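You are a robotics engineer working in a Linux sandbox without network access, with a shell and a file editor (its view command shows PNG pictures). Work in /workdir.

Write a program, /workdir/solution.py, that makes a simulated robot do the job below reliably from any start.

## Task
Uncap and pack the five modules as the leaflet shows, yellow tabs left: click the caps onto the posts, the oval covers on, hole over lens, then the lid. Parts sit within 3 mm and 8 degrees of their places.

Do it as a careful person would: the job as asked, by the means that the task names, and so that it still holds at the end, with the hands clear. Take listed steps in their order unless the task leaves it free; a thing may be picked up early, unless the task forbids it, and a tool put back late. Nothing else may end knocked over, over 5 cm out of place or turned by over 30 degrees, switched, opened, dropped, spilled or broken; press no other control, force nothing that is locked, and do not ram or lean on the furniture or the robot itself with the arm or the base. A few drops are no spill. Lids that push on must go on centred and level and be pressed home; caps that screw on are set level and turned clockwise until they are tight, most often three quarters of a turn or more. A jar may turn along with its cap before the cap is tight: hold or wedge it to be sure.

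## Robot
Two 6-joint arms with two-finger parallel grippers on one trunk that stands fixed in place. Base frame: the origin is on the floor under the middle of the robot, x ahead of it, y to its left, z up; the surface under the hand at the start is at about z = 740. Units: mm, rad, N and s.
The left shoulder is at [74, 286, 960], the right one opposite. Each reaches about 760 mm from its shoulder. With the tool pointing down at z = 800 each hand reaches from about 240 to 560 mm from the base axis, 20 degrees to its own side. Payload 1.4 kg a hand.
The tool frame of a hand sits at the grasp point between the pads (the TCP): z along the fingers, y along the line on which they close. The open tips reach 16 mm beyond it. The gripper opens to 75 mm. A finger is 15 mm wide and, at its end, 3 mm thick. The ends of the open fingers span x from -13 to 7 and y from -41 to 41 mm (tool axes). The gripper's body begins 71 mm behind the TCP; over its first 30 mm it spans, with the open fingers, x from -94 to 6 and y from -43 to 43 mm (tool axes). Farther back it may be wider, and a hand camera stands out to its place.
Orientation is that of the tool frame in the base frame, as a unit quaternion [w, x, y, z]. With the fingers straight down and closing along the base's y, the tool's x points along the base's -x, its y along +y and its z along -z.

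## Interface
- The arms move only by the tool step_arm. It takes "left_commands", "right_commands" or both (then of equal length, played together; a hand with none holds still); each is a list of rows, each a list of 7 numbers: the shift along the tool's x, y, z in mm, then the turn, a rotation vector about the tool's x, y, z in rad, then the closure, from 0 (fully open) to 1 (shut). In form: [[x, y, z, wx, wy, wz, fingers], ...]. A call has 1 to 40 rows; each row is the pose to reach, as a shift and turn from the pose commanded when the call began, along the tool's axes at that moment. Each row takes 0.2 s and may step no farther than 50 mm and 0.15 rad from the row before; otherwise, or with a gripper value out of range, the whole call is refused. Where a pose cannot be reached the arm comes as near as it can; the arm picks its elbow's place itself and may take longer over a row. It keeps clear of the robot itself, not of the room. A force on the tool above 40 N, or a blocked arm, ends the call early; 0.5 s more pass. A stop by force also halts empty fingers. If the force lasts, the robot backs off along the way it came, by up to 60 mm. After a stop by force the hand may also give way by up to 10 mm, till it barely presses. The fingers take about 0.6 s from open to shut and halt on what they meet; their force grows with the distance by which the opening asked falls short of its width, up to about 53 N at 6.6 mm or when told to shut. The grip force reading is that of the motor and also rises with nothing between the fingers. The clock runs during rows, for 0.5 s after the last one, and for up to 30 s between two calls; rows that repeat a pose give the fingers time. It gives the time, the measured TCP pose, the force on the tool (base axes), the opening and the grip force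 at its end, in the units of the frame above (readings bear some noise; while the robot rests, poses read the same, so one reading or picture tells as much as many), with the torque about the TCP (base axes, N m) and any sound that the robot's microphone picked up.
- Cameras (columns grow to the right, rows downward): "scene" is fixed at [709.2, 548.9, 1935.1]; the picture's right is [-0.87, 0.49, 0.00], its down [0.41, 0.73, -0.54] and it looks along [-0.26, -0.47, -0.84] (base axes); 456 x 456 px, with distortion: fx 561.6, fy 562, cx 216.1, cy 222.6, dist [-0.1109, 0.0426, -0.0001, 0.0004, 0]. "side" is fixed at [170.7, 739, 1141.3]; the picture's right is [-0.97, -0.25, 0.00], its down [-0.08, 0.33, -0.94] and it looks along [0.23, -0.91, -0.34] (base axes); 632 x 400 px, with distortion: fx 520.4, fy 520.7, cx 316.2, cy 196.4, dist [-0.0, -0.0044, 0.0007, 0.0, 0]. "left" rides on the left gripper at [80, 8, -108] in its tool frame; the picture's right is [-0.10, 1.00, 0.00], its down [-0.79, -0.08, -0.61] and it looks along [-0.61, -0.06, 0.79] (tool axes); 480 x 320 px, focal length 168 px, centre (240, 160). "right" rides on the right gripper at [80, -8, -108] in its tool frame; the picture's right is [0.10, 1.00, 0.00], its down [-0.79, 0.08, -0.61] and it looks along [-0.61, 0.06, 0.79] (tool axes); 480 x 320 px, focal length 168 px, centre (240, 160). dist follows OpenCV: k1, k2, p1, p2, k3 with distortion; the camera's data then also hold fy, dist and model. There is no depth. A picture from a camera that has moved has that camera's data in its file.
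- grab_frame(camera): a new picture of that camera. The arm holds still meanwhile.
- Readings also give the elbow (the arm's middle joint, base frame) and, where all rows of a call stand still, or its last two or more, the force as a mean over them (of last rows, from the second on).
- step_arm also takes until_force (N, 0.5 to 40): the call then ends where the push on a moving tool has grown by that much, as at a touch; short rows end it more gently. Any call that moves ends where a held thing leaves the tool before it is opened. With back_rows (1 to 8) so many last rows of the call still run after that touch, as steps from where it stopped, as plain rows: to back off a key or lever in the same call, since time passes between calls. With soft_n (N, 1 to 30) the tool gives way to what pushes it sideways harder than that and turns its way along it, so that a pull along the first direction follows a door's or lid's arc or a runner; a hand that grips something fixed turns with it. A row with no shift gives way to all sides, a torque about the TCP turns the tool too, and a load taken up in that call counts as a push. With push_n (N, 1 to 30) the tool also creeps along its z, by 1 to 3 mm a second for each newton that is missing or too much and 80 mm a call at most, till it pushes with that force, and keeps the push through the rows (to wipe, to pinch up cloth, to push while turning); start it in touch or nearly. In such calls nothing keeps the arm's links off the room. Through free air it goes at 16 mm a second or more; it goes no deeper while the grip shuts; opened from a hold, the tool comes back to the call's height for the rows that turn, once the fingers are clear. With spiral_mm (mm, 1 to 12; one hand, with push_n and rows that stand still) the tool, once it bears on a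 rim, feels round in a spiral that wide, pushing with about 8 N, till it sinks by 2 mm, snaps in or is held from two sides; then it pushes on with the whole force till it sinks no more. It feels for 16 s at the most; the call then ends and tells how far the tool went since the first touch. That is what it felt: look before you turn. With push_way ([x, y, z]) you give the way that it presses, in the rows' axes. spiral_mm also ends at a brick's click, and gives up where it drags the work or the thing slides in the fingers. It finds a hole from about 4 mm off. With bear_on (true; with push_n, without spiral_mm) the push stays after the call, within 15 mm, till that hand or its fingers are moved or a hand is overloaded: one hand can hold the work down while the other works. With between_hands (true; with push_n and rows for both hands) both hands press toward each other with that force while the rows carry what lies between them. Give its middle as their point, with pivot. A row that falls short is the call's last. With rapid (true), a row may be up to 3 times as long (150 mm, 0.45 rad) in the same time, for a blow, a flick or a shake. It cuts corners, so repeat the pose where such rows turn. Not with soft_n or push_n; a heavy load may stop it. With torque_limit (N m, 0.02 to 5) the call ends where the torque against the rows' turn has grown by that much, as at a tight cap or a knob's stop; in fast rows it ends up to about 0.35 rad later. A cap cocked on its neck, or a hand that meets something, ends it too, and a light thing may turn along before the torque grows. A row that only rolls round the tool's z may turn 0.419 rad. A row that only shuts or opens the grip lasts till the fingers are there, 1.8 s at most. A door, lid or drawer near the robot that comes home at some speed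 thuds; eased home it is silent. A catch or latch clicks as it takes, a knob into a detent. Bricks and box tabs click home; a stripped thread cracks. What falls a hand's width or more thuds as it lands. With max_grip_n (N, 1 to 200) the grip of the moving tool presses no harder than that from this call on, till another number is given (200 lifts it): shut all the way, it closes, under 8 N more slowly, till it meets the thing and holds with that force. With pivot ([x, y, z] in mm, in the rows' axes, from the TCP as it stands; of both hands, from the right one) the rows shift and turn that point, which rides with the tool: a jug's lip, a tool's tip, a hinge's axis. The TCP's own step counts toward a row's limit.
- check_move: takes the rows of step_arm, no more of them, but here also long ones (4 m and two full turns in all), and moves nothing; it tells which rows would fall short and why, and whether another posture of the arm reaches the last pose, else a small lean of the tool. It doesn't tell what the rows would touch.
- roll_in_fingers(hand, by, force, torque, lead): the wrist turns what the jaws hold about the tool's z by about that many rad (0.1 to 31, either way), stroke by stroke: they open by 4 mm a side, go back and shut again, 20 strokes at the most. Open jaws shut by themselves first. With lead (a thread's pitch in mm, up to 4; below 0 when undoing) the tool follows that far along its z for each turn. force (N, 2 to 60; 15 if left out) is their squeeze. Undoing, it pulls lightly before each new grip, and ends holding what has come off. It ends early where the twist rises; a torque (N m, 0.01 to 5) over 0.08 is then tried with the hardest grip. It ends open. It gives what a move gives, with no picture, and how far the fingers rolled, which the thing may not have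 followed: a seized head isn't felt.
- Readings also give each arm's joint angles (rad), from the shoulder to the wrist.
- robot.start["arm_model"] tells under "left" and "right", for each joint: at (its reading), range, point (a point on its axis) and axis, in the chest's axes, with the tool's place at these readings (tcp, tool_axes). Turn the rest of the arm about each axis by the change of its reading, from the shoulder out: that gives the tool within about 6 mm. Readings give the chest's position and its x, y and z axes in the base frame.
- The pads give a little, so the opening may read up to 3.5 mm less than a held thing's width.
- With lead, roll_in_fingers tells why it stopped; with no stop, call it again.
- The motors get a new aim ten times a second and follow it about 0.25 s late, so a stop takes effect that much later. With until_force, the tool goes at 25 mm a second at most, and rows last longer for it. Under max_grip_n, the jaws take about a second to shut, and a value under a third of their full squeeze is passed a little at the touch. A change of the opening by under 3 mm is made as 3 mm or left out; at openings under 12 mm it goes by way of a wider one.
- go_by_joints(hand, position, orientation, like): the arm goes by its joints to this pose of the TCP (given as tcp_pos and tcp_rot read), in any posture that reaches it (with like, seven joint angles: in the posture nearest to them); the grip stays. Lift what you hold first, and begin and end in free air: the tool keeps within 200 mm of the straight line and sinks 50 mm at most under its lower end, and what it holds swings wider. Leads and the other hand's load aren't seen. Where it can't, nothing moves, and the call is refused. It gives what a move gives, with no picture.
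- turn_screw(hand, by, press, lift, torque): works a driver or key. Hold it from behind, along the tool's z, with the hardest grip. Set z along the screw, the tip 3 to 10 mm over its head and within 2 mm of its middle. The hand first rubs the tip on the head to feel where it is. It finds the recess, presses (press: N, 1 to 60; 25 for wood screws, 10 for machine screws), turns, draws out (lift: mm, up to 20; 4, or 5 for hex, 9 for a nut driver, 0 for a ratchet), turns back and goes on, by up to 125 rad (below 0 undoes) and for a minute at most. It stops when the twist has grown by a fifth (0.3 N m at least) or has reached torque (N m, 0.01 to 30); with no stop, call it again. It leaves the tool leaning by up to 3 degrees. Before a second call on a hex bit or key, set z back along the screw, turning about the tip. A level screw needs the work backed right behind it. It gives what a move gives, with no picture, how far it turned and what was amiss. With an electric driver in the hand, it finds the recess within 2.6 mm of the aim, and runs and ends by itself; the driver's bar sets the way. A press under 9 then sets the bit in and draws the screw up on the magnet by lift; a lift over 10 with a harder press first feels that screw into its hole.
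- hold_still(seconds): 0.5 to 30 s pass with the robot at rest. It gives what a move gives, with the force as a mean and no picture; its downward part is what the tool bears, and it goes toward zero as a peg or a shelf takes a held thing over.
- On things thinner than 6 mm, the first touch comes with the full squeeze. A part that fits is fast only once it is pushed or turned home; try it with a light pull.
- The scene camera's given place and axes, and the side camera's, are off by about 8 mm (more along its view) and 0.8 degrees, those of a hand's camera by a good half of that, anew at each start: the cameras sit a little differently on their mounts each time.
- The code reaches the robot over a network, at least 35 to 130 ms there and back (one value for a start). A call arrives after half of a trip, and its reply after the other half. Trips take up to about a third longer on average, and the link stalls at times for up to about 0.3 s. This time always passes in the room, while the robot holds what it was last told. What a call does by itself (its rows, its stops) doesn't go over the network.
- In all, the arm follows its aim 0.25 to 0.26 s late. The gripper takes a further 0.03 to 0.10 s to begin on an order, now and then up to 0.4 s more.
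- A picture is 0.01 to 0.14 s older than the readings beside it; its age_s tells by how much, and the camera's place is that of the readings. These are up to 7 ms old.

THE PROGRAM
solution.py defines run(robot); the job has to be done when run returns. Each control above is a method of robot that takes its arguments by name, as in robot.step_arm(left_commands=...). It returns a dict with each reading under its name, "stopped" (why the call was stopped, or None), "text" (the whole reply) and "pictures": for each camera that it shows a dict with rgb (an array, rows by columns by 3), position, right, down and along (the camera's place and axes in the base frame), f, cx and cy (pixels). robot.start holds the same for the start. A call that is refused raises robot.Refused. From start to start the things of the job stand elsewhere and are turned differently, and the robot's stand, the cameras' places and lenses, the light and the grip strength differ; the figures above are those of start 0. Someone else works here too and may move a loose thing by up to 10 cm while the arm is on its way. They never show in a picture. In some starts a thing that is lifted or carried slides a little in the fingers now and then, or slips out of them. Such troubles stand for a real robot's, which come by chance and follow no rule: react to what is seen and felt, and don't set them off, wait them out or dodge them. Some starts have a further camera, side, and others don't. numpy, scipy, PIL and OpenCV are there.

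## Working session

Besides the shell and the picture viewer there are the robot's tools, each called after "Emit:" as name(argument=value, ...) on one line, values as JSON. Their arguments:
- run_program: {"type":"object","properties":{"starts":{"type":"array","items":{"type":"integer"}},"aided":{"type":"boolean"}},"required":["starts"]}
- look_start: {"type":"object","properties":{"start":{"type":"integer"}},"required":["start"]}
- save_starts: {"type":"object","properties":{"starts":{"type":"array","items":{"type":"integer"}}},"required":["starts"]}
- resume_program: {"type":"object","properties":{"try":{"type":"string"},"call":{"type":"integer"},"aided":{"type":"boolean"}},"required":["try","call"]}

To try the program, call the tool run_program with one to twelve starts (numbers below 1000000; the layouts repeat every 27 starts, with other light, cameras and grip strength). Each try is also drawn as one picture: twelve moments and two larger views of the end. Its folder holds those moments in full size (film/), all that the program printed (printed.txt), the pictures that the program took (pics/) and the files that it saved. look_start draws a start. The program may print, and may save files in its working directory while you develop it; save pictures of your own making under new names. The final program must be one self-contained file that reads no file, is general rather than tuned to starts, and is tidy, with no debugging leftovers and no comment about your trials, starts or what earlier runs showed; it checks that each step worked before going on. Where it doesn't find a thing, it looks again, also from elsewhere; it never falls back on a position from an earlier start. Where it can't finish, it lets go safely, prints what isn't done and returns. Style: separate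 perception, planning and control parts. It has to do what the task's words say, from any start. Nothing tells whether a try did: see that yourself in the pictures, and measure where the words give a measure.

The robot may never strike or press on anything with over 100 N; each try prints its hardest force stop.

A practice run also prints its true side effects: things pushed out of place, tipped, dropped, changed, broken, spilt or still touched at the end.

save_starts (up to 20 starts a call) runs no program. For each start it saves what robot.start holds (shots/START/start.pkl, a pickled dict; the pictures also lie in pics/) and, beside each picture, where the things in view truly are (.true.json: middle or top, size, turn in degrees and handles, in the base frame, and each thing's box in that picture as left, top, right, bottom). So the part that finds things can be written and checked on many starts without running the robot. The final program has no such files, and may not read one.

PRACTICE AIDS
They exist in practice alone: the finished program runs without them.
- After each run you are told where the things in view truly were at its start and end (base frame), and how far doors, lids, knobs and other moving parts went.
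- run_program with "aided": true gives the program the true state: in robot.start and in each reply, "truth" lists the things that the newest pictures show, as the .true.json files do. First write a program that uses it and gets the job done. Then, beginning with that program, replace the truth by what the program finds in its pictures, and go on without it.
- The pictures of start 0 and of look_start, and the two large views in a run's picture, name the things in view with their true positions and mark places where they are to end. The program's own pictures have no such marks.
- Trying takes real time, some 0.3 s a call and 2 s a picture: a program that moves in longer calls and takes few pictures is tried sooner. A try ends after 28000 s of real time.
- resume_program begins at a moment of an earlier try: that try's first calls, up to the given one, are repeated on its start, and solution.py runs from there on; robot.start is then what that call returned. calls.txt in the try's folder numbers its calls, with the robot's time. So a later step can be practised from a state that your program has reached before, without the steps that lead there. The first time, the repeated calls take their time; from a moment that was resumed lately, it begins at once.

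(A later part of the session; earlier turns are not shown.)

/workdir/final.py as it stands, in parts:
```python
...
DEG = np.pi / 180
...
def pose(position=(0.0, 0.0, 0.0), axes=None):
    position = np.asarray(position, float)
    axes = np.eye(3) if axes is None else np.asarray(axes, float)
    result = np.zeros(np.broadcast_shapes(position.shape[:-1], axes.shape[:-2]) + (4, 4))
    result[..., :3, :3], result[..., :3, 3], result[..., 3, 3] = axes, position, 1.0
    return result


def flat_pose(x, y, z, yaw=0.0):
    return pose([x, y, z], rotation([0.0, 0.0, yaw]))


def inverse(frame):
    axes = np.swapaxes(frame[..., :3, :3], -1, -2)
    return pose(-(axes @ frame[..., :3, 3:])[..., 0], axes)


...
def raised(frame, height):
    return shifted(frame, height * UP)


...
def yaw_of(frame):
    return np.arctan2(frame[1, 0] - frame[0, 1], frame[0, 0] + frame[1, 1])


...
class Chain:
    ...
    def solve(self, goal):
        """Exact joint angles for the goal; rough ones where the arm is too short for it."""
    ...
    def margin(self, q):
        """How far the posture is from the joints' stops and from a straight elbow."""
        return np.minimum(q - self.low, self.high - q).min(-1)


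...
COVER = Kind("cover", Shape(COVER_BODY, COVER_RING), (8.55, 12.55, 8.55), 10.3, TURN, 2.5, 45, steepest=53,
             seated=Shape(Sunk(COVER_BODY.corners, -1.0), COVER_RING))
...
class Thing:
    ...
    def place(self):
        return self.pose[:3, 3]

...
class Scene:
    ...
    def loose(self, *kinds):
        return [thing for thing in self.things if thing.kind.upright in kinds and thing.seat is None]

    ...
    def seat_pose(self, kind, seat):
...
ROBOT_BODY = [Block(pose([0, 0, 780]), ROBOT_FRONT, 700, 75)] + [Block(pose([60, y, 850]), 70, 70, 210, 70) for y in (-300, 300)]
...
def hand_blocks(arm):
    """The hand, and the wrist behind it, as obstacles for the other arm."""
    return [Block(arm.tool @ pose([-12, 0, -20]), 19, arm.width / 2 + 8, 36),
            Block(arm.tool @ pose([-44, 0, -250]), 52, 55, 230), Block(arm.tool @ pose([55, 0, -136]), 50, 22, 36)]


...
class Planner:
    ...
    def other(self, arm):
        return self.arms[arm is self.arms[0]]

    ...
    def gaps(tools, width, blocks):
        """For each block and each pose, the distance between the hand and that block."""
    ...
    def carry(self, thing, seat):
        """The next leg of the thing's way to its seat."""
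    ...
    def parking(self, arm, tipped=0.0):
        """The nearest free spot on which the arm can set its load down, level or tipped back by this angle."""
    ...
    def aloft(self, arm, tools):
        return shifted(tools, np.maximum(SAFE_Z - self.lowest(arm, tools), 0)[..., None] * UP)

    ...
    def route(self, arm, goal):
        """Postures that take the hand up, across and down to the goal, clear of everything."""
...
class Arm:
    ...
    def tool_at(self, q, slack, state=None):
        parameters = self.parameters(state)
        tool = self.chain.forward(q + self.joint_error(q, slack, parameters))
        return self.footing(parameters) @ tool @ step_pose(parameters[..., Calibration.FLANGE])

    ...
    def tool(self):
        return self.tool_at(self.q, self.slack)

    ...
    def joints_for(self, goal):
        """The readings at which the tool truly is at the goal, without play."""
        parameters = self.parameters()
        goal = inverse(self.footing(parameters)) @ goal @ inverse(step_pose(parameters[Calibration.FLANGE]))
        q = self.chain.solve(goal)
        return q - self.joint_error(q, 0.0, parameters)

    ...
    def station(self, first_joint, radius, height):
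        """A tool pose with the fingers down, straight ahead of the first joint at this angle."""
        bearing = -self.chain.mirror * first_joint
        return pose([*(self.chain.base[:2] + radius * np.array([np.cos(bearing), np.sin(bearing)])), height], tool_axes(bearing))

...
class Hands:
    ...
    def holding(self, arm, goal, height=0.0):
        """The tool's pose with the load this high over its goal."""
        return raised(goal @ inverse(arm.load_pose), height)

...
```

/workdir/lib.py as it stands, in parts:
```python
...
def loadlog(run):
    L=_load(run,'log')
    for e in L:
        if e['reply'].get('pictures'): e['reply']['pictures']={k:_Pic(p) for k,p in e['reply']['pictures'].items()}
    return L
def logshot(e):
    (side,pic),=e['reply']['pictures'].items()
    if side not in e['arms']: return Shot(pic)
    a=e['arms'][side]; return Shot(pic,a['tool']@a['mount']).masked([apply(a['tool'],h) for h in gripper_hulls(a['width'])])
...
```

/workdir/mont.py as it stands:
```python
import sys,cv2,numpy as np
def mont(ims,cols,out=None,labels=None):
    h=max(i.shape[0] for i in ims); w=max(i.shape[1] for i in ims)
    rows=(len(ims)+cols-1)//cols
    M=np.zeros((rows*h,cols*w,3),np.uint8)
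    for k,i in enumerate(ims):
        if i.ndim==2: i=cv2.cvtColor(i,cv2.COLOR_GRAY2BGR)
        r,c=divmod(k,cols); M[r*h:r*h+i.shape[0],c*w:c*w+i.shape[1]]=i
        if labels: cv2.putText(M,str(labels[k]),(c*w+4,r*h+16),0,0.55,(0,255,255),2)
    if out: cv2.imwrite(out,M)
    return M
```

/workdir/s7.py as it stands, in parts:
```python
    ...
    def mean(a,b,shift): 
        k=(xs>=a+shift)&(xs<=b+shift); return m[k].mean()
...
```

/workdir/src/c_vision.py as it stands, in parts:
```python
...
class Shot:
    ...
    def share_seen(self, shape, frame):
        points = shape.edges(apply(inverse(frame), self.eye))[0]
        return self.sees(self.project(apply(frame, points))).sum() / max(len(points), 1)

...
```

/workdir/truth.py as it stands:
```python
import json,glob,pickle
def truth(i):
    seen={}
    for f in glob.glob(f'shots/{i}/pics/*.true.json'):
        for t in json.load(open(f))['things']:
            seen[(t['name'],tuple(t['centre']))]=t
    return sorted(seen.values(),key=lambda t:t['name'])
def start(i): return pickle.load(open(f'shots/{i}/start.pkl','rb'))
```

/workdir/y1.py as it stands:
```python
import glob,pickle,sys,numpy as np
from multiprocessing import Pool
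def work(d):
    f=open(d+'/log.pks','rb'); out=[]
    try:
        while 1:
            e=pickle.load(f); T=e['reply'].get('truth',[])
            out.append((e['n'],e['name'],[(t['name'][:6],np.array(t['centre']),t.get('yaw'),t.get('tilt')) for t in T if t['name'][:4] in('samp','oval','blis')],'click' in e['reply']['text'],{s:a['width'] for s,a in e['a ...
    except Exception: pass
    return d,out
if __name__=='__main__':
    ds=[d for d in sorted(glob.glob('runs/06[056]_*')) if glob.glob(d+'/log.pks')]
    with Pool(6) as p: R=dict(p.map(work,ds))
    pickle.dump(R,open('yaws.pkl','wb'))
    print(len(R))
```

```bash
cd /workdir && sed -n 716,745p runs/068_start2026/dev.txt | cut -c1-180; grep -n "^class Link" -A32 src/f_arm.py | head -50; grep -ln "pickle.load(open(f\?'.*ck" *.py | tail -3; sed -n 1,14p $(grep -ln "ck[0-9{]" x3*.py w*.py u*.py | tail -1)
```

```text
    968 held cover [ 394.4 -120.3  763.2] yaw -89 err [ 1.4 -0.3  0.4] yaw -0.1 front 8.22
    centred [-0.1  0.1  0.2  0.6  0.3  0.6]
checkpoint 970 cpu 148
checkpoint 970 cpu 148
  plan cover right cost 7.5 final False lean 38 askew 45 open 34.8 [ 315. -140.  740.]
    973 recognise cover [ 696.4 -411.1  739.8] yaw 46 err [ 4.4 -1.1 -0.1] yaw 1.0 front 1.72
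  plan cover right cost 5.2 final False lean 38 askew 15 open 31.2 [ 315. -140.  740.]
    975 recognise cover [ 694.2 -410.1  740.5] yaw 46 err [ 2.2 -0.1  0.6] yaw 0.9 front 3.21
    977 sight cover [ 694.3 -409.5  738.7] yaw 46 err [ 2.3  0.5 -1.1] yaw 0.5 front 3.90
    979 sight cover [ 694.6 -409.2  738.7] yaw 46 err [ 2.6  0.8 -1.2] yaw 0.8 front 4.41
    hovering [-2.76  0.82  8.9 ]
    arrived [-4.88  1.01 -4.47] [-7.2  1.3  3.3]
    settled [-0.52  0.2  -0.99]
    closed 16.7 expected 19.3
    in hand True 0.00 [-2.88 -0.1  -1.51] [ 9.57  2.4  -0.83]
    987 held cover [ 694.8 -410.5  763.1] yaw 45 err [ 2.6  1.1 -0.8] yaw -16.1 front 4.41
  deliver cover 3 cost 0.9 False
    in hand False 0.88 [-0.09 -0.01 -0.08] [-0.2  -0.    0.04]
    992 held cover [ 332.4 -279.8  766.1] yaw 20 err [0.5 2.2 0.3] yaw -15.7 front 4.41
    stands [-1.45 -3.91  1.83]
    997 recognise cover [ 334.8 -286.9  741.9] yaw 37 err [ 1.9 -0.9  2.1] yaw -0.1 front 5.96
checkpoint 997 cpu 152
  plan cover right cost 0.6 final False lean 0 askew 0 open 29.1 [315. -80. 740.]
    plate 217 0.97 [ 0.16  0.11 -0.03]
    999 recognise cover [ 333.5 -287.2  741.2] yaw 38 err [ 0.5 -1.2  1.4] yaw 0.8 front 7.38
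    1001 sight cover [ 334.5 -287.4  742.1] yaw 38 err [ 1.5 -1.4  2.3] yaw 0.7 front 8.28
    1003 sight cover [ 334.7 -287.4  742.2] yaw 38 err [ 1.7 -1.4  2.4] yaw 0.6 front 9.13
    hovering [-1.45 -0.26 12.74]
    arrived [-1.66 -0.1  -0.64] [1.3 0.7 2.6]
    settled [-0.8   0.37 -0.54]
67:class Link:
68-    """The calls to the robot, with the newest readings."""
69-
70-    def __init__(self, robot):
71-        self.robot, self.reading, self.arms = robot, robot.start, []
72-        self.clicks = 0     # how often something was heard to snap on, less how often to pop off
73-
74-    def call(self, name, **arguments):
75-        try:
76-            reply = getattr(self.robot, name)(**arguments)
77-        except self.robot.Refused as refusal:
78-            raise Trouble(f"the robot refused {name}: {refusal}") from None
79-        heard = str(reply.get("heard"))
80-        self.clicks += heard.count("snap") + heard.count("click") - heard.count("pop")
81-        if "left_tcp_pos" in reply:
82-            self.reading = reply
83-            for arm in self.arms:
84-                arm.read(reply)
85-        return reply
86-
87-    def picture(self, camera):
88-        return self.call("grab_frame", camera=camera)["pictures"][camera]
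89-
90-
91-class Arm:
92-    """One arm, moved by true poses of its tool: it makes up for friction, play and offsets."""
93-
94-    OPEN = 75.0
95-    MIDDLE = np.array([0.0, 0.45, 1.6, 1.09, np.pi / 2, 0.0])
96-    STIFFNESS = np.array([80e3, 80e3, 80e3, 10e3, 10e3, 10e3])      # N mm per rad
97-    LAG = {1: np.array([8, 23, 14, 22, 17, 12]) * 1e-3, -1: np.array([7, 30, 18, 22, 17, 15]) * 1e-3}   # by sense of turning
98-    BLOCKED = 0.135                                                 # the lead at which the robot takes a joint to be blocked
99-    GIVE = 1.2                                                      # how far the readings run on at a light touch
u6.py
x12.py
x16.py
from lib import *
for run in ['052_start%d'%s for s in (555,558,559,560,561,562)]+['049_start544','049_start550']:
    cks=sorted(int(p.split('ck')[-1][:-4]) for p in glob.glob(f'runs/{run}/ck*.pkl'))
    lags=[]
    for n in cks[::2]:
        job=pickle.load(open(f'runs/{run}/ck{n}.pkl','rb'))[0]; lags.append([np.r_[a.lag[1],a.lag[-1]] for a in job.arms])
    lags=np.array(lags)*1e3
    for k in (0,1): print(run[9:],'LR'[k],np.median(lags[:,k],0).round().astype(int),'max',lags[:,k].max(0).round().astype(int))
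```

```bash
cd /workdir && sed -n 60,120p lib.py | grep -n "sol\|_kind" ; cat > y2.py <<'EOF'
from lib import *
import json
job=pickle.load(open('runs/068_start2026/ck970.pkl','rb'))[0]
arm=job.right; P=job.planner
print('leaflet',job.scene.leaflet[:3,3],yaw_of(job.scene.leaflet)/DEG)
c=json.load(open('runs/067_start2026/pics/1073_right.json'))
cam=pose(c['position'],np.array([c['right'],c['down'],c['along']]).T)
L={e['n']:e for e in loadlog('068_start2026')}
e=L[987]; pic=e['reply']['pictures']['right']
cam0=pose(pic['position'],np.array([pic['right'],pic['down'],pic['along']]).T)
r=e['reply']; w,x,y,z=r['right_tcp_rot']; read0=pose(r['right_tcp_pos'],Rotation.from_quat([x,y,z,w]).as_matrix())
read=cam@inverse(cam0)@read0
q=arm.chain.solve(read); print(q, e['arms']['right']['q'])
arm.q=q; arm.width=17
cover=min(job.scene.loose(COVER),key=lambda t:-t.place[0]); print(cover.place, arm.tool[:3,3], arm.tool[:3,2])
cover.pose=raised(cover.pose,22); arm.load=cover; arm.load_pose=inverse(arm.tool)@cover.pose
blocks=job.scene.blocks(job.scene.things)+ROBOT_BODY+hand_blocks(P.other(arm))
here=P.aloft(arm,arm.tool)
print('gaps here',P.gaps(np.array([arm.tool,here]),17,blocks).min(0), arm.joints_for(here), arm.chain.margin(arm.joints_for(here)))
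goals=[job.holding(arm,P.parking(arm),25), arm.station(-.5,300,900), arm.station(0,330,800)]
plan=P.carry(cover,job.scene.seat_pose(COVER,3)); print(plan.cost,plan.final,plan.goal)
if plan.goal is not None: goals.append(job.holding(arm,plan.goal,25))
pickle.dump((job,goals),open('y2.pkl','wb'))
for g in goals:
    try:
        p=P.route(arm,g); print('ok',g[:3,3],len(p),P.gaps(arm.tool_at(p,0.),17,blocks).min())
    except Trouble as t: print(t,g[:3,3])
EOF
python y2.py; grep -n "sol" lib.py | head
```

```text
14:_m=_t.ModuleType('sol'); _s.modules['sol']=_m
15:def _kind(name, k=0): return [p for v in (CAP, CAPPED, MODULE, COVER, BLISTER, LID) for p in v.postures if p.name == name][k]
17:    if isinstance(_v,type) or _k=='_kind': setattr(_m,_k,_v)
leaflet [ 571.9  -135.61  740.  ] 0.2610769514272014
52:            H=H+Js.T@(Js*w[:,None])-B@np.linalg.solve(A,B.T); g=g+Js.T@(w*-off)-B@np.linalg.solve(A,gp); allr.append(off[h>faint])
53:        p=p-np.linalg.solve(H,g)
73:_m=_t.ModuleType('sol'); _s.modules['sol']=_mTraceback (most recent call last):
  File "/workdir/y2.py", line 11, in <module>
    r=e['reply']; w,x,y,z=r['right_tcp_rot']; read0=pose(r['right_tcp_pos'],Rotation.from_quat([x,y,z,w]).as_matrix())
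                          ~^^^^^^^^^^^^^^^^^
KeyError: 'right_tcp_rot'
```

```bash
cd /workdir && sed -i "s/^r=e\['reply'\]/r=L[986]['reply']/" y2.py && python y2.py
```

```text
leaflet [ 571.9  -135.61  740.  ] 0.2610769514272014
[-0.11  1.26  0.7   0.49  1.84  0.31] [-0.12  1.23  0.74  0.5   1.83  0.29]
[ 685.04 -404.92  739.86] [ 694.06 -406.46  780.29] [ 0.53 -0.31 -0.79]
gaps here [-3.46 -2.51] [-0.12  1.22  0.63  0.6   1.84  0.31] 0.24275211599793078
0.864687008958087 False [[   0.94   -0.34    0.    335.  ]
 [   0.34    0.94    0.   -280.  ]
 [   0.      0.      1.    740.  ]
 [   0.      0.      0.      1.  ]]
ok [ 533.48 -230.98  783.43] 29 -5.484504089627304
ok [ 323.41 -443.84  900.  ] 19 -5.484504089627304
the right hand finds no free way [ 390.14 -300.01  800.  ]
the right hand finds no free way [ 341.96 -285.93  783.43]
```

```bash
cd /workdir && cat > y3.py <<'EOF'
import cv2,glob,json,sys,numpy as np
from mont import mont
run,x,y,lo,hi=sys.argv[1],*map(float,sys.argv[2:6])
fs=sorted(glob.glob(f'runs/{run}/pics/*.png'),key=lambda f:int(f.split('/')[-1].split('_')[0]))
ims=[]
for f in fs:
    n=int(f.split('/')[-1].split('_')[0])
    if not lo<=n<=hi: continue
    c=json.load(open(f[:-4]+'.json')); d=np.array([x,y,770])-c['position']
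    z=d@c['along']; u=240+168*(d@c['right'])/z; v=160+168*(d@c['down'])/z
    if z>0 and np.linalg.norm(d)<float(sys.argv[6]) and 20<u<460 and 20<v<300:
        im=cv2.getRectSubPix(cv2.imread(f),(84,70),(u,v)); im=(255*(cv2.resize(im,None,fx=2.4,fy=2.4,interpolation=cv2.INTER_CUBIC)/255).clip(0,1)**.6).astype(np.uint8)
        cv2.putText(im,f.split('/')[-1][:-8],(2,12),0,.45,(0,255,255)); ims.append(im)
print(len(ims),fs[-1]); mont(ims[-56:],8,'v/a.png')
EOF
python y3.py 067_start2034 395 112 0 2000 175
```

```text
88 runs/067_start2034/pics/1074_left.png
```

View /workdir/v/a.png

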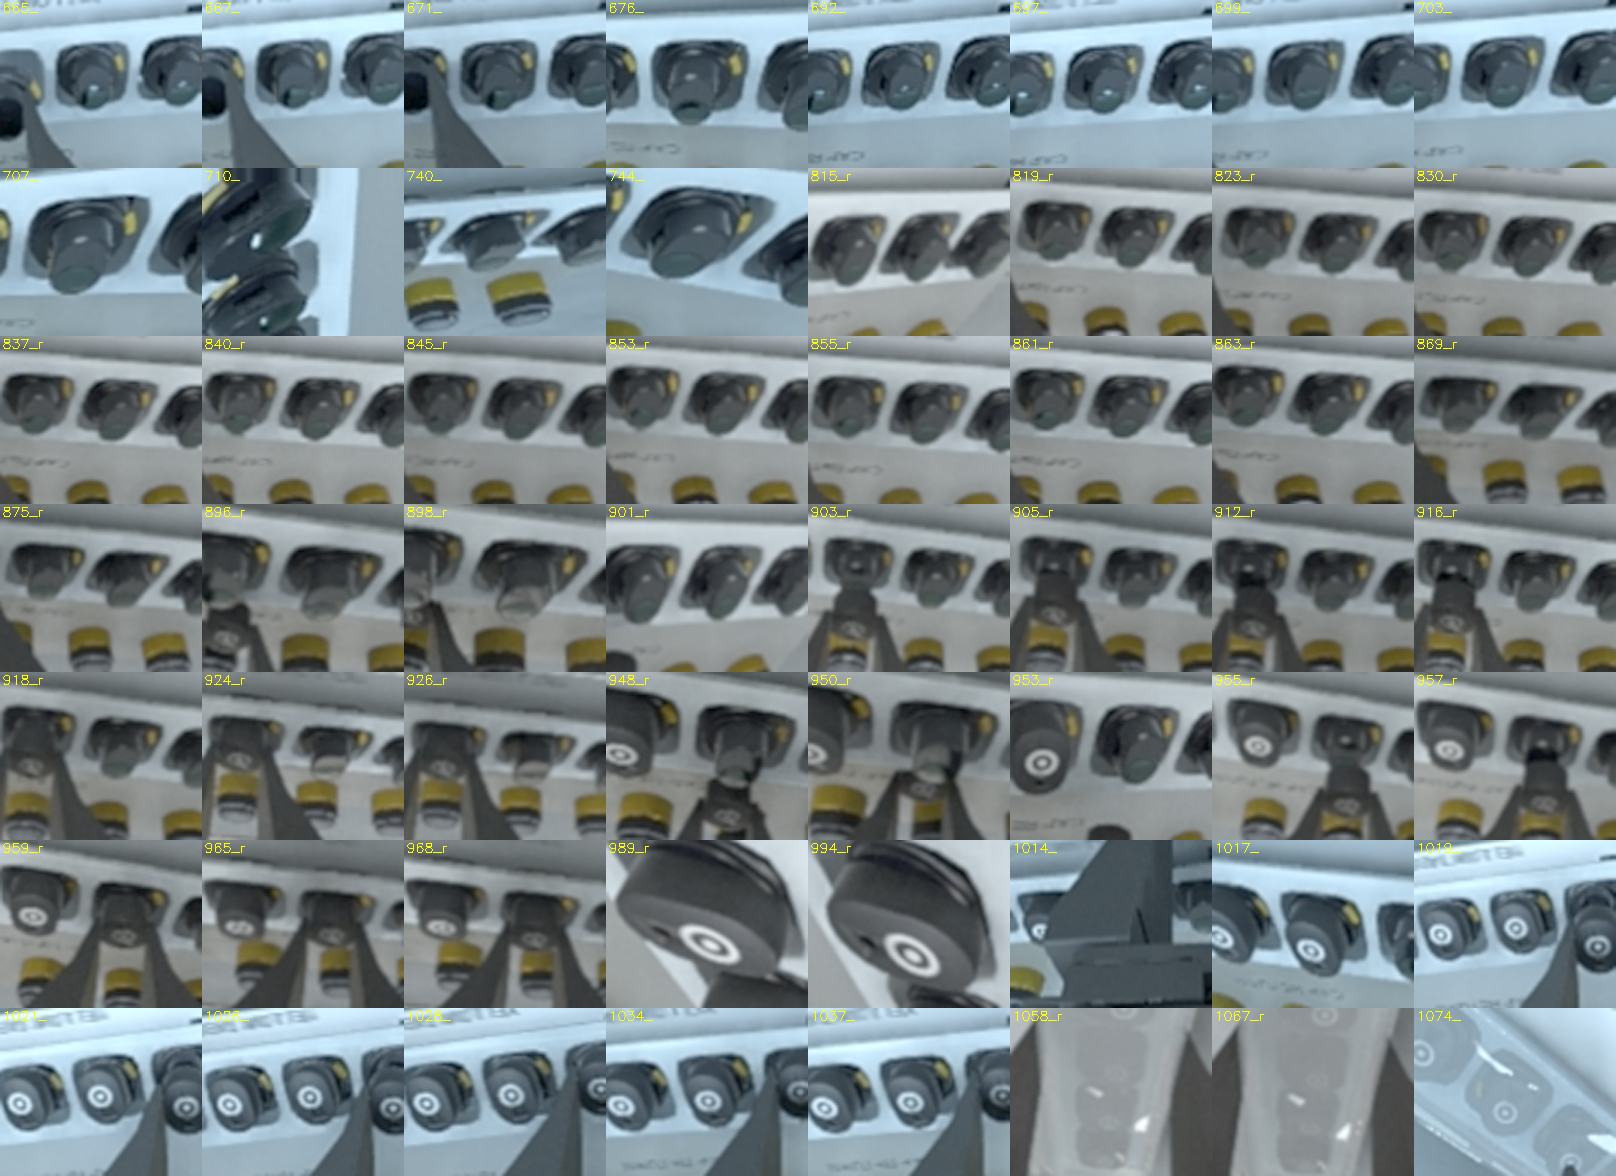

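```bash
cd /workdir && sed -i 's/06\[056\]_/06[0568]_/' y1.py && python y1.py && cat > y4.py <<'EOF'
import pickle,numpy as np,re
R=pickle.load(open('/workdir/yaws.pkl','rb'))
rows=[]
for d,L in R.items():
    lines=open(d+'/dev.txt').read().split('\n'); B={e[0]:e for e in L}
    for i,l in enumerate(lines):
        if 'centred' in l and not any('centred' in m for m in lines[i+1:i+6]):
            m=re.search(r'(\d+) held cover \[([^\]]*)\] yaw (\S+) err \[([^\]]*)\] yaw (\S+)',lines[i-1])
            if not m: continue
            n=int(m[1]); p=np.array(m[2].split(),float); est=np.array(l.split('[')[1][:-1].split(),float)
            def at(e,name):
                T=[t for t in e[2] if t[0]==name and np.linalg.norm(t[1][:2]-p[:2])<8]
                return T[0] if T else None
            seq=[(e[0],at(e,'oval f'),at(e,'sample')) for e in L if e[0]>=n and e[1]=='grab_frame']
            seq=[(k,c[2]+90,m[2]+90,c[3],c[1][2]) for k,c,m in seq if c and m]
            if len(seq)>1: rows.append((d[5:],n,est,seq))
a=np.array([[r[2][5],r[3][0][1],r[3][0][2],r[3][1][1],r[3][1][2],r[3][-1][1],r[3][-1][2],r[3][0][4]] for r in rows])
print(len(a),'est, cover/mod held, cover/mod after, cover/mod end, z'); print(a.mean(0).round(2),a.std(0).round(2))
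print('release change',np.unique(a[:,3]-a[:,1],return_counts=True)); print('later change',np.unique(a[:,5]-a[:,3],return_counts=True))
print('mod-cover',np.unique(a[:,6]-a[:,5],return_counts=True))
for r,b in zip(rows,a):
    if abs(b[3]-b[1])>=2 or abs(b[5]-b[3])>=2 or abs(b[1])>=3: print(r[0],r[1],r[2],b,r[3][0][3])
EOF
python y4.py; grep -n "def let_go" -A16 src/g_skills.py; grep -n "^SEATINGS" -B8 -A8 src/*.py | cut -c1-170
```

```text
39
191 est, cover/mod held, cover/mod after, cover/mod end, z
[ 1.0000e-01  5.0000e-02 -4.6000e-01  5.0000e-02 -4.7000e-01  1.0000e-02
 -5.2000e-01  7.6841e+02] [0.65 0.98 1.71 1.05 1.76 1.15 1.81 0.65]
release change (array([-2., -1.,  0.,  1.,  2.]), array([  1,  11, 167,  11,   1]))
later change (array([-2., -1.,  0.,  1.,  2.,  3.]), array([  3,  13, 167,   6,   1,   1]))
mod-cover (array([-4., -3., -2., -1.,  0.,  1.,  2.,  3.]), array([ 4, 10, 40, 42, 47, 32, 13,  3]))
060_start819 920 [ 0.9 -0.3  0.3  0.1  0.   0.5] [ 5.00e-01 -3.00e+00 -4.00e+00 -3.00e+00 -4.00e+00 -3.00e+00 -4.00e+00
  7.68e+02] 2
060_start825 1035 [-0.4  0.5  0.3  0.4  0.2  0.8] [  0.8   1.    2.    3.    3.    3.    3.  767. ] 2
065_start861 769 [ 1.2 -0.5  0.8  0.4 -0.2 -0.4] [-4.00e-01 -1.00e+00 -2.00e+00 -1.00e+00 -2.00e+00 -3.00e+00 -4.00e+00
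  7.68e+02] 0
066_start865 1402 [ 0.2  0.4  0.9  0.4  0.1 -0.1] [-1.0e-01  0.0e+00  0.0e+00 -2.0e+00 -1.0e+00 -2.0e+00 -1.0e+00  7.7e+02] 2
066_start887 812 [0.2 1.3 1.4 0.7 0.2 0.9] [  0.9   1.    0.    2.    0.    0.   -2.  769. ] 1
066_start887 1109 [ 0.4  0.1  1.5  0.4  0.8 -0.6] [-6.0e-01 -5.0e+00 -4.0e+00 -4.0e+00 -4.0e+00 -4.0e+00 -3.0e+00  7.7e+02] 3
066_start890 1144 [ 0.5 -0.3  1.9  0.8  0.2 -0.1] [-1.00e-01  0.00e+00 -1.00e+00  0.00e+00 -1.00e+00  2.00e+00  1.00e+00
  7.69e+02] 2
066_start890 1211 [ 0.3 -0.4  0.8  0.5  0.6 -0.4] [-4.00e-01  0.00e+00  1.00e+00  0.00e+00  1.00e+00  3.00e+00  4.00e+00
  7.68e+02] 1
066_start890 1288 [-0.7 -0.2  0.7  0.3  0.  -0.3] [-3.00e-01 -1.00e+00  0.00e+00 -1.00e+00  0.00e+00 -3.00e+00 -3.00e+00
  7.68e+02] 1
238:    def let_go(self, arm, gap=4.0):
239-        self.carry_along()
240-        arm.set_width(arm.width + 1 + 2 * gap)
241-        arm.load = None
242-
243-    def approach(self, thing, plan_for):
244-        """Bring a hand close over the thing, as the plan has it, which is made anew if the thing lies otherwise."""
245-        for attempt in range(4):
246-            plan, kind, before = plan_for(thing), thing.kind, thing.pose
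247-            if plan.arm is None:
248-                raise Lost(thing, "seems to be out of reach")
249-            arm, grip = plan.arm, plan.grasp.grips
250-            dbg('  plan', kind.name, arm.side, 'cost %.1f' % plan.cost, 'final', plan.final, 'lean %.0f' % (180 - tilt_of(grip) / DEG), 'askew %.0f' % (kind.askew(grip) / DEG), 'open %.1f' % plan.grasp.openings, None if plan.goal is None else plan.goal[:3, 3])  # DEV
251-            self.stand_by(self.planner.other(arm))
252-            arm.closure = 1 - plan.grasp.openings / Arm.OPEN
253-            self.look_over(arm, thing, grip)
254-            if thing.kind.name != kind.name:
src/g_skills.py-10-    def __init__(self, entry, inside, leeway, squareness, push):
src/g_skills.py-11-        self.entry = entry                  # how far it goes in
src/g_skills.py-12-        self.inside = inside                # how much of that it has to have gone before it may be pushed
src/g_skills.py-13-        self.leeway = np.array(leeway)      # how well it has to be aimed, along its x and y
src/g_skills.py-14-        self.squareness = squareness        # the weights of errors in tilt and in turn, in mm per rad
src/g_skills.py-15-        self.push = push                    # the force that takes it home
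src/g_skills.py-16-
src/g_skills.py-17-
src/g_skills.py:18:SEATINGS = {BLISTER: Seating(5.0, 1.6, (0.45, 0.45), (50, 110), 4.0), CAP: Seating(9.3, -2.0, (0.7, 0.7), (20, 0), 27.0),
src/g_skills.py-19-            MODULE: Seating(11.0, 1.2, (0.7, 0.7), (25, 25), 4.0), COVER: Seating(8.2, 0.4, (0.3, 0.6), (35, 35), 27.0),
src/g_skills.py-20-            LID: Seating(6.5, 1.6, (0.35, 0.35), (20, 160), 19.0)}
src/g_skills.py-21-FEELING = 1.6 * np.array([(0, 0), (0, 0), (1, -1), (-1, -1), (0, 1), (1, 1), (-1, 1), (0, -2), (2, 0), (-2, 0)])
src/g_skills.py-22-
src/g_skills.py-23-
src/g_skills.py-24-class Hands:
src/g_skills.py-25-    """What the two arms can do with the things of the scene."""
src/g_skills.py-26-
```

```bash
cd /workdir && grep -n "# DEV" src/[a-y]_*.py | grep -v "^\S*\s*dbg(" | cut -c1-200; grep -n "# DEV" src/[a-y]_*.py | grep "^\S*\s*dbg(" | grep -o "self\.[a-z_.]*(\|arm\.[a-z_.]*(\|thing\.[a-z_.]*(" | sort | uniq -c; grep -n "def track_tab" -A24 src/c_vision.py; grep -n "def ring_evidence" -A12 src/c_vision.py; grep -n "^TAB\|^RING\|^HOLE\|^BESIDE_HOLE\|^COVER_RING\|^COVER = \|^COVER_ON\|^SEATED" -A1 src/*.py | cut -c1-200
```

```text
src/g_skills.py:91:            before = arm.tool  # DEV
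src/g_skills.py:118:        show(self, 'sight', thing)  # DEV
src/g_skills.py:135:        show(self, 'recognise', thing)  # DEV
src/g_skills.py:160:        show(self, 'under it', blister); show(self, 'in pocket', thing)  # DEV
src/g_skills.py:173:                show(self, 'inspect %s %.1f' % (seen, thing.footing), thing)  # DEV
src/g_skills.py:216:        show(self, 'held', thing)  # DEV
src/g_skills.py:448:            n = _logged.n  # DEV
src/g_skills.py:450:            checkpoint(self, arm=arm.side, goal=goal) if not aside.any() else 0  # DEV
src/g_skills.py:510:        checkpoint(self, arm=arm.side, goal=goal)  # DEV
src/h_job.py:93:            for thing in scene.things: show(self, 'survey', thing) if thing.seat is None else 0  # DEV
src/h_job.py:144:        checkpoint(self, arm=arm.side)  # DEV
src/h_job.py:326:                checkpoint(self)  # DEV
359:def track_tab(shot, frame):
360-    """The pose of a module that has slid in its pocket, from its yellow tab; None if that does not show."""
361-    point, steps = apply(frame, TAB), grid(span(8, 0.4), span(8, 0.4))
362-    uv = shot.project(point) + steps * shot.focal / np.linalg.norm(shot.eye - point)
363-    red, green, blue = (np.maximum(sample(shot.rgb, uv), 1).T / 255) ** GAMMA
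364-    yellow = red + green - 1.15 * blue * np.median((red + green) / blue)
365-    weights = np.clip(yellow / yellow.max() - 0.25, 0, 0.35) * (np.linalg.norm(steps - steps[yellow.argmax()], axis=1) < 6)
366-    head = sample(shot.rgb, shot.project(apply(frame, grid([-3, 0, 3], [-5, 0, 5], [13, 18])))).mean(1)
367-    bright = np.percentile(red + green, 90)
368-    dark_head = (np.median(head) / 255) ** GAMMA <= 0.08 * bright
369-    if yellow.max() < 0.1 * bright or not 22 < np.count_nonzero(weights) < 260 or not dark_head:
370-        return None
371-    return shifted(frame, shot.on_plane(weights @ uv / weights.sum(), point[2]) - point)
372-
373-
374-def turn_about_tab(shot, frame):
375-    """The pose of a module whose tab is placed well, turned so that its head fits too; None if that does not show."""
376-    frames = frame @ pose(TAB, rotation(span(36 * DEG, DEG)[:, None] * UP)) @ pose(-TAB)
377-    uv, normals, _ = shot.edge_pixels(frames, *MODULE.seated.edges(apply(inverse(frame), shot.eye))[:2])
378-    if not uv.size:
379-        return None
380-    image = cv2.GaussianBlur(shot.channels[GREY], (0, 0), 0.6) ** 0.7
381-    outside, inside = sample(image, uv + normals), sample(image, uv - normals)
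382-    scores = ((outside - inside) * shot.sees(uv)).mean(1) / np.percentile(outside, 90)
383-    return frames[max(scores.argmax() - 2, 0)] if scores.max() > 0.15 else None
411:def ring_evidence(shot, frame):
412-    """Above zero if a cover's white ring, which lies off its middle, is where the pose has it; below if opposite."""
413-    outline = fit_shape(shot, COVER_BODY, frame, [2, 2, 1, 1e-3, 1e-3, 0.1], reaches=(2, 1.5))
414-    rings = contrast(shot, COVER_RING, np.array([outline.pose, outline.pose @ HALF_TURN]), blur=0.6, limit=1.0)
415-    return (rings[0] - rings[1]) * outline.share
416-
src/b_shapes.py:290:TABLE_Z = 740.0
src/b_shapes.py-291-TURN = 2 * np.pi
--
src/b_shapes.py:314:TAB = np.array([-12.3, -4.4, 8.5])
src/b_shapes.py-315-COVER_BODY = Solid(stack(rounded_box(8.55, 12.55, 8.55, 1.6), [(1.0, 10.3), (0, 8.8), (0, 0)]))
src/b_shapes.py:316:RING = np.array([0, -1.45, 10.3])
src/b_shapes.py:317:HOLE, BESIDE_HOLE = grid(span(1, 1), [6.2], [10.3]), grid([-4.05, 4.05], [5.05], [10.3])
src/b_shapes.py:318:COVER_RING = Mark(circle(4.41, 1.4, RING[:2]), 10.3, GREY, BRIGHT)
src/b_shapes.py-319-FLANGE = Mark(rounded_box(89.3, 21.95, 0, 6.0), 12, GREY, BRIGHT)
--
src/b_shapes.py:329:COVER = Kind("cover", Shape(COVER_BODY, COVER_RING), (8.55, 12.55, 8.55), 10.3, TURN, 2.5, 45, steepest=53,
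src/b_shapes.py-330-             seated=Shape(Sunk(COVER_BODY.corners, -1.0), COVER_RING))
--
src/d_scene.py:9:SEATED = np.array([1.5, 1.5, 1.5, 0.02, 0.02, 0.1])        # and about one that was just put in its place
src/d_scene.py-10-SMALL_KINDS = (CAPPED, MODULE, CAP, COVER)
--
src/e_plan.py:10:TABLE = Block(pose([0, 0, TABLE_Z - 200]), 2000, 2000, 200)
src/e_plan.py-11-FINGER_SECTIONS = [(16, -7, 2.0), (13, -9.5, 2.7), (10, -12, 3.4), (2, -18, 4.6), (-8, -26, 6.2), (-18, -35, 9),
```

```bash
cd /workdir && sed -n 1,82p src/d_scene.py; sed -n 220,237p src/g_skills.py; grep -n "def grip(" -A42 src/g_skills.py | grep -v "# DEV"
```

```text
# ======================================================================================
# Perception: what is where
# ======================================================================================

LOOSE = np.array([5.0, 5.0, 2.0, 0.008, 0.008, 0.2])       # the doubt about a thing that lies somewhere
PROPPED = np.array([5.0, 5.0, 3.0, 0.1, 0.04, 0.2])         # about a long one that has fallen on something
SEATED = np.array([1.5, 1.5, 1.5, 0.02, 0.02, 0.1])        # and about one that was just put in its place
SMALL_KINDS = (CAPPED, MODULE, CAP, COVER)
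WITHIN_SIGHT = ((150.0, -600.0), (820.0, 580.0))


def apart(place, others, gap):
    return all(np.hypot(*(place - other)[:2]) > gap for other in others)


class Thing:
    """A part of the job, with its pose and the covariance of that pose."""

    def __init__(self, kind, frame, score=1.0):
        self.kind, self.pose, self.seat = kind, frame, None
        self.kinds, self.score = (kind,), score             # what it may yet turn out to be, and how well it showed
        self.front = 0.0                                    # the evidence that it faces as the pose has it
        self.home = False                                   # whether it is known to be fast in its seat
        self.stood = None                                   # its pose before it was picked up from a level floor
        self.failures = self.presses = 0
        self.propped = kind.long and frame[2, 3] > TABLE_Z + 2
        self.doubt()

    def doubt(self, spread=None):
        spread = spread if spread is not None else PROPPED if self.propped else LOOSE
        self.covariance = np.diag(np.square(spread)) if np.ndim(spread) == 1 else spread
        self.seen_from = None

    @property
    def place(self):
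        return self.pose[:3, 3]

    @property
    def level(self):
        """Its pose without the slight tilt that stems from errors of sight."""
        return self.pose if self.propped and self.seat is None else flat_pose(*self.place, yaw_of(self.pose))

    @property
    def hull(self):
        return apply(self.pose, self.kind.shape.corners)

    @property
    def footing(self):
        """The height of the highest side of its foot."""
        return self.place[2] + np.max(np.abs(self.pose[2, :2]) * self.kind.size[:2])

    @property
    def block(self):
        half_x, half_y, radius = self.kind.size if self.seat is None else self.kind.waist
        block = Block(self.pose, half_x, half_y, self.kind.height, radius)
        if self.kind is BLISTER:
            return Hollowed(block, [Block(self.pose @ frame, POCKET_HALF, POCKET_HALF, 40, 8.2) for frame in POCKETS])
        return block

    def refine(self, shot, reach=0.0, turns=(0.0,), shape=None, enough=0.6):
        """Take in one more shot; gives the share of the outline that showed, or 0 if that was not enough."""
        shape = shape or (self.kind.shape if self.seat is None else self.kind.seated)
        start = self.pose
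        if reach:
            start = search_near([shot], shape, start, reach, turns, limit=0.1 if self.kind is LID else 0.4)[1]
        if self.kind is LID and reach > 10:
            start = slide_lid(shot, start)
        expected = self.pose @ flat_pose(0, 0, 0, yaw_of(inverse(self.pose) @ start))
        spin = np.kron(np.eye(2), expected[:3, :3].T @ self.pose[:3, :3])
        drift = 0.3 + 0.008 * np.linalg.norm(shot.eye - self.seen_from) if self.seen_from is not None else 0.0
        covariance = spin @ self.covariance @ spin.T + np.diag(np.square([drift, drift, drift, 1e-3, 1e-3, 4e-3]))
        fit = fit_shape(shot, shape, start, covariance, expected, (3, 2, 1.5), 2.5 if self.kind is LID else 5.0)
        if fit.share < enough - 0.1 * (self.kind in TOPPLED) or fit.matched < 8:
            return 0.0
        if not self.kind.period:
            fit.pose = fit.pose @ flat_pose(0, 0, 0, -yaw_of(inverse(expected) @ fit.pose))
        self.pose, self.seen_from = fit.pose, shot.eye
        self.covariance = np.linalg.inv(np.linalg.inv(covariance) + fit.information)
        return fit.share


    def close_on(self, arm, thing, squeeze):
        """Shut the fingers, and feel that the thing is between them; gives the arm."""
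        grip = inverse(thing.pose) @ arm.tool
        width, opening = thing.kind.width(grip), arm.width
        if thing.kind is COVER and abs(thing.kind.askew(grip)) > 10 * DEG:      # a hard squeeze could shoot it away as it turns
            arm.set_width(0, max_grip_n=5)
        arm.set_width(0, max_grip_n=squeeze)
        dbg('    closed', arm.width, 'expected %.1f' % width)  # DEV
        if not thing.kind.thinnest - 5 < arm.width < width + 3:
            arm.set_width(opening)
            raise Trouble(f"the fingers did not close on the {thing.kind.name}")
        arm.load, arm.load_pose = thing, inverse(arm.tool) @ thing.pose
        if thing.kind.long or thing.kind is MODULE and arm.width < MODULE.thinnest + 1:
            arm.load_pose = inverse(thing.kind.squared(inverse(arm.load_pose)))
        arm.load_pose[1, 3] = 0.0
        return arm

303:    def grip(self, thing, plan_for):
304-        """Shut a hand on a thing where it lies; gives that arm."""
305-        plan = self.approach(thing, plan_for)
306-        arm, goal, gap = plan.arm, thing.level @ plan.grasp.grips, plan.grasp.gaps
307-        thing.stood = None if thing.propped else thing.level
308-        if thing.kind is CAPPED:    # the fingers must take the cap alone, or their squeeze may pop it off
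309-            goal = raised(goal, self.feel_top(arm, thing, goal))
310-        if self.scene.pocketed(thing):
311-            goal = self.reach_into_pocket(arm, goal)
312-        else:
313-            self.descend(arm, goal, 0.3 * gap + 0.6)
314-        arm.settle(goal, 2.0 if thing.kind is LID else min(0.3 * gap + 0.2, 1.0))
316-        for higher in (2.0, 4.0) if thing.kind is MODULE else ():      # the tips may meet its wider base
317-            with contextlib.suppress(Trouble):
318-                return self.close_on(arm, thing, thing.kind.squeeze)
319-            arm.settle(raised(goal, higher), 0.8)
320-        return self.close_on(arm, thing, thing.kind.squeeze)
321-
322-    def lift(self, arm):
323-        self.move(arm, raised(arm.tool, 22), 50)
324-        self.check_load(arm, fresh=True)
325-        overhang = ROBOT_FRONT + 15 - arm.load.hull[:, 0].min()
326-        if overhang > 0:
327-            self.move(arm, shifted(arm.tool, [overhang, 0, 0]), 40, 0)
328-        return arm
329-
330-    def take(self, thing, plan_for):
331-        """Pick a thing up; gives the arm that has it."""
332-        return self.lift(self.grip(thing, plan_for))
333-
334-    # ---- setting down
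335-
336-    def push(self, arm, force, point, shares=(0.3, 0.55, 0.8, 1.0)):
337-        """Push harder and harder; true if something snapped on or popped off."""
338-        base, lead, last, clicks = arm.aim_q, arm.force_lead(force, point), 0.0, self.link.clicks
339-        for share in shares:
340-            aims = base + np.outer([(last + share) / 2, share, share, share], lead)
341-            reply = arm.send(arm.spaced(np.clip(aims, arm.q - arm.BLOCKED, arm.q + arm.BLOCKED)))
342-            last = share
344-            if self.link.clicks != clicks or reply["stopped"]:
345-                break
```

```bash
cd /workdir && cat > y5.py <<'EOF'
from lib import *
from multiprocessing import Pool
def work(d):
    out=[]; L=loadlog(d[5:]); last=-99
    for e in L:
        if e['name']!='grab_frame' or e['n']<600: continue
        T=[t for t in e['reply'].get('truth',[]) if t['name'].startswith('oval') and abs(t['centre'][2]-768)<.6 and t['tilt']<2]
        if not T: continue
        (side,pic),=e['reply']['pictures'].items()
        if side not in e['arms'] or e['arms'][side]['width']>44 and 0: continue
        a=e['arms'][side]; eye=(a['tool']@a['mount'])[:3,3]
        T=[t for t in T if np.linalg.norm(eye-t['centre'])<200 and np.linalg.norm(a['tool'][:3,3]-t['centre'])>25]
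        if not T or a['tool'][2,3]<790: continue
        shot=logshot(e); items=[]
        for t in T:
            m=[m for m in e['reply']['truth'] if m['name'].startswith('sample') and np.linalg.norm(np.subtract(m['centre'],t['centre']))<10]
            frame=flat_pose(*t['centre'][:2],762.85,t['yaw']*DEG)
            if m and shot.share_seen(COVER.shape,frame)>0.99: items.append((frame,m[0]['yaw']))
        if items: out.append((d[5:],{**e,'reply':{'pictures':{side:dict(pic)}}},items))
    return out
if __name__=='__main__':
    ds=[d for d in sorted(glob.glob('runs/06[0568]_*')) if glob.glob(d+'/log.pks')]
    with Pool(2) as p: R=sum(p.map(work,ds),[])
    pickle.dump(R,open('covered.pkl','wb')); print(len(R),sum(len(r[2]) for r in R))
EOF
time python y5.py; grep -n "^COVER_ON_MODULE\|COVER_ON_MODULE =" src/b_shapes.py | cut -c1-200; grep -n "def fit_shape" -A45 src/c_vision.py; grep -n "def view" -A32 src/e_plan.py; grep -n "def square_on" -A8 src/e_plan.py
```

```text
1554 3523
168:def fit_shape(shot, shape, start, spread, expected=None, reaches=(4, 2.5, 1.5), faintest=5.0):
169-    """Move a shape from the start pose onto the picture's edges.
170-
171-    spread holds the standard deviations, or the covariance, of a step from the expected pose, in
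172-    the thing's frame. A slight bloom of all bright areas over the dark ones is allowed for.
173-    """
174-    expected = start if expected is None else expected
175-    prior = np.diag(1 / np.square(spread)) if np.ndim(spread) == 1 else np.linalg.inv(spread)
176-    frame = start
177-    for reach in reaches:
178-        points, tangents, channel, polarity = shape.edges(apply(inverse(frame), shot.eye))
179-        uv, normals, _ = shot.edge_pixels(frame, points, tangents)
180-        seen = shot.sees(uv)
181-        offset, height = np.zeros(len(uv)), np.zeros(len(uv))
182-        for k in np.unique(channel[seen]):
183-            pick = seen & (channel == k)
184-            offset[pick], height[pick] = find_edges(shot.channels[k], uv[pick], normals[pick], reach, polarity[pick])
185-        target = uv + offset[:, None] * normals
186-        clear = (height > faintest) * np.minimum(1, height / (3 * faintest))
187-        for scale in np.array([0.6, 0.4, 0.3, 0.3]) * reach:
188-            relative = inverse(shot.camera) @ frame
189-            local = apply(relative, points)
190-            error = ((shot.pixels(local) - target) * normals).sum(1)
191-            depth = np.maximum(local[:, 2:], 5.0)
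192-            across = normals * shot.focal / depth
193-            pull = np.column_stack([across, -(across * local[:, :2] / depth).sum(1)]) @ relative[:3, :3]
194-            jacobian = np.hstack([pull, np.cross(points, pull)])
195-            weight = clear / (1 + (error / scale) ** 2) ** 2 / 0.4 ** 2
196-            bloom = weight * polarity / np.sqrt(weight @ polarity ** 2 + 0.15 ** -2)
197-            weighted = jacobian.T * weight - np.outer(jacobian.T @ bloom, bloom)
198-            information = weighted @ jacobian
199-            gradient = weighted @ error + prior @ pose_step(inverse(expected) @ frame)
200-            frame = frame @ step_pose(-np.linalg.solve(information + prior, gradient))
201-    return Fit(frame, information, int(((clear > 0) & (np.abs(error) < 0.7)).sum()), int(seen.sum()))
202-
203-
204-def ledge_evidence(shot, frame, shifts):
205-    """For each lengthwise shift of a held lid, how plainly its nearer ledge pales the red of the tray behind."""
206-    way = np.sign(apply(inverse(frame), shot.eye)[0])
207-
208-    def tint(low, high):
209-        points = grid(way * np.arange(low, high, 0.5), span(15, 1.5), [LID_ON_BLISTER]) + shifts[:, None, None] * [1, 0, 0]
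210-        return np.median(sample(shot.channels[TINT], shot.project(apply(frame, points))), axis=1)
211-
212-    inside, ledge, outside = tint(78, 85), tint(86.5, 89.5), tint(91.5, 97.5)
213-    return np.minimum(2 * np.minimum(inside - ledge, outside - inside), outside - ledge).clip(0, 0.2)
401:    def view(self, arm, target, distance, turn=0.0, lean=0.0, off=16 * DEG, tried=()):
402-        """A tool pose from which the camera sees the target, as near to the wishes as may be but from a new side, or None."""
403-        turns, leans = grid(span(90 * DEG, 15 * DEG), np.arange(-20, 51, 5) * DEG).T
404-        bearing = np.arctan2(*(target - arm.chain.base)[1::-1])
405-        tilt = rotation(np.outer(leans, [np.sin(bearing), -np.cos(bearing), 0]))
406-        axes = tilt @ rotation(np.outer(bearing + turns, UP)) @ FINGERS_DOWN
407-        tools = pose(target - distance * axes @ [-np.sin(off), 0, np.cos(off)] - axes @ arm.mount[:3, 3], axes)
408-        costs = self.strain(arm, tools) + self.cramped(arm, tools) + np.abs(turns - turn) + 2 * np.abs(leans - lean)
409-        costs += sum(3 * (np.linalg.norm((tools @ arm.mount)[:, :3, 3] - eye, axis=1) < distance / 4) for eye in tried)
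410-        blocks = self.scene.blocks([arm.load]) + ROBOT_BODY + hand_blocks(self.other(arm))
411-        costs[self.gaps(tools, arm.width, blocks).min(0) < 20] = np.inf
412-        costs[hand_points(tools, arm.width)[..., 2].min(-1) < SAFE_Z - 10] = np.inf
413-        return tools[costs.argmin()] if np.isfinite(costs.min()) else None
414-
415-    def square_on(self, arm, target):
416-        """The turn of a view that looks straight across the plate."""
417-        return yaw_of(self.scene.plate) - np.arctan2(*(target - arm.chain.base)[1::-1])
418-
419-    def side_views(self, arm, tool, behind=False):
420-        """Poses above and beside a grasp, or rather behind it, the best first, for a close look at its place."""
421-        tools = raised(tool, 60) @ pose([[0, 35, 0], [0, -35, 0], [-45, 0, 0], [0, 0, 0]])
422-        gaps = self.gaps(tools, arm.width if behind else 60.0, self.scene.blocks(self.scene.things) + ROBOT_BODY).min(0)
423-        strain = np.minimum(self.strain(arm, tools), 50)
424-        costs = strain + np.minimum(self.cramped(arm, tools), 50) + np.maximum(15 - gaps, 0)
425-        order = np.argsort(costs + 2 * strain + [0, 0, -3 if behind else 1.5, 2])
426-        return tools[order[(costs[order] < 12) | (np.arange(len(tools)) == 0)]]
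427-
428-    # ---- ways
429-
430-    def lowest(self, arm, tools):
431-        """The height of the lowest point of the hand, or of its load with a margin."""
432-        hand = hand_points(tools, arm.width)[..., 2].min(-1)
433-        if arm.load is None:
415:    def square_on(self, arm, target):
416-        """The turn of a view that looks straight across the plate."""
417-        return yaw_of(self.scene.plate) - np.arctan2(*(target - arm.chain.base)[1::-1])
418-
419-    def side_views(self, arm, tool, behind=False):
420-        """Poses above and beside a grasp, or rather behind it, the best first, for a close look at its place."""
421-        tools = raised(tool, 60) @ pose([[0, 35, 0], [0, -35, 0], [-45, 0, 0], [0, 0, 0]])
422-        gaps = self.gaps(tools, arm.width if behind else 60.0, self.scene.blocks(self.scene.things) + ROBOT_BODY).min(0)
423-        strain = np.minimum(self.strain(arm, tools), 50)
real	0m45.019s
user	0m49.491s
sys	0m3.294s
```

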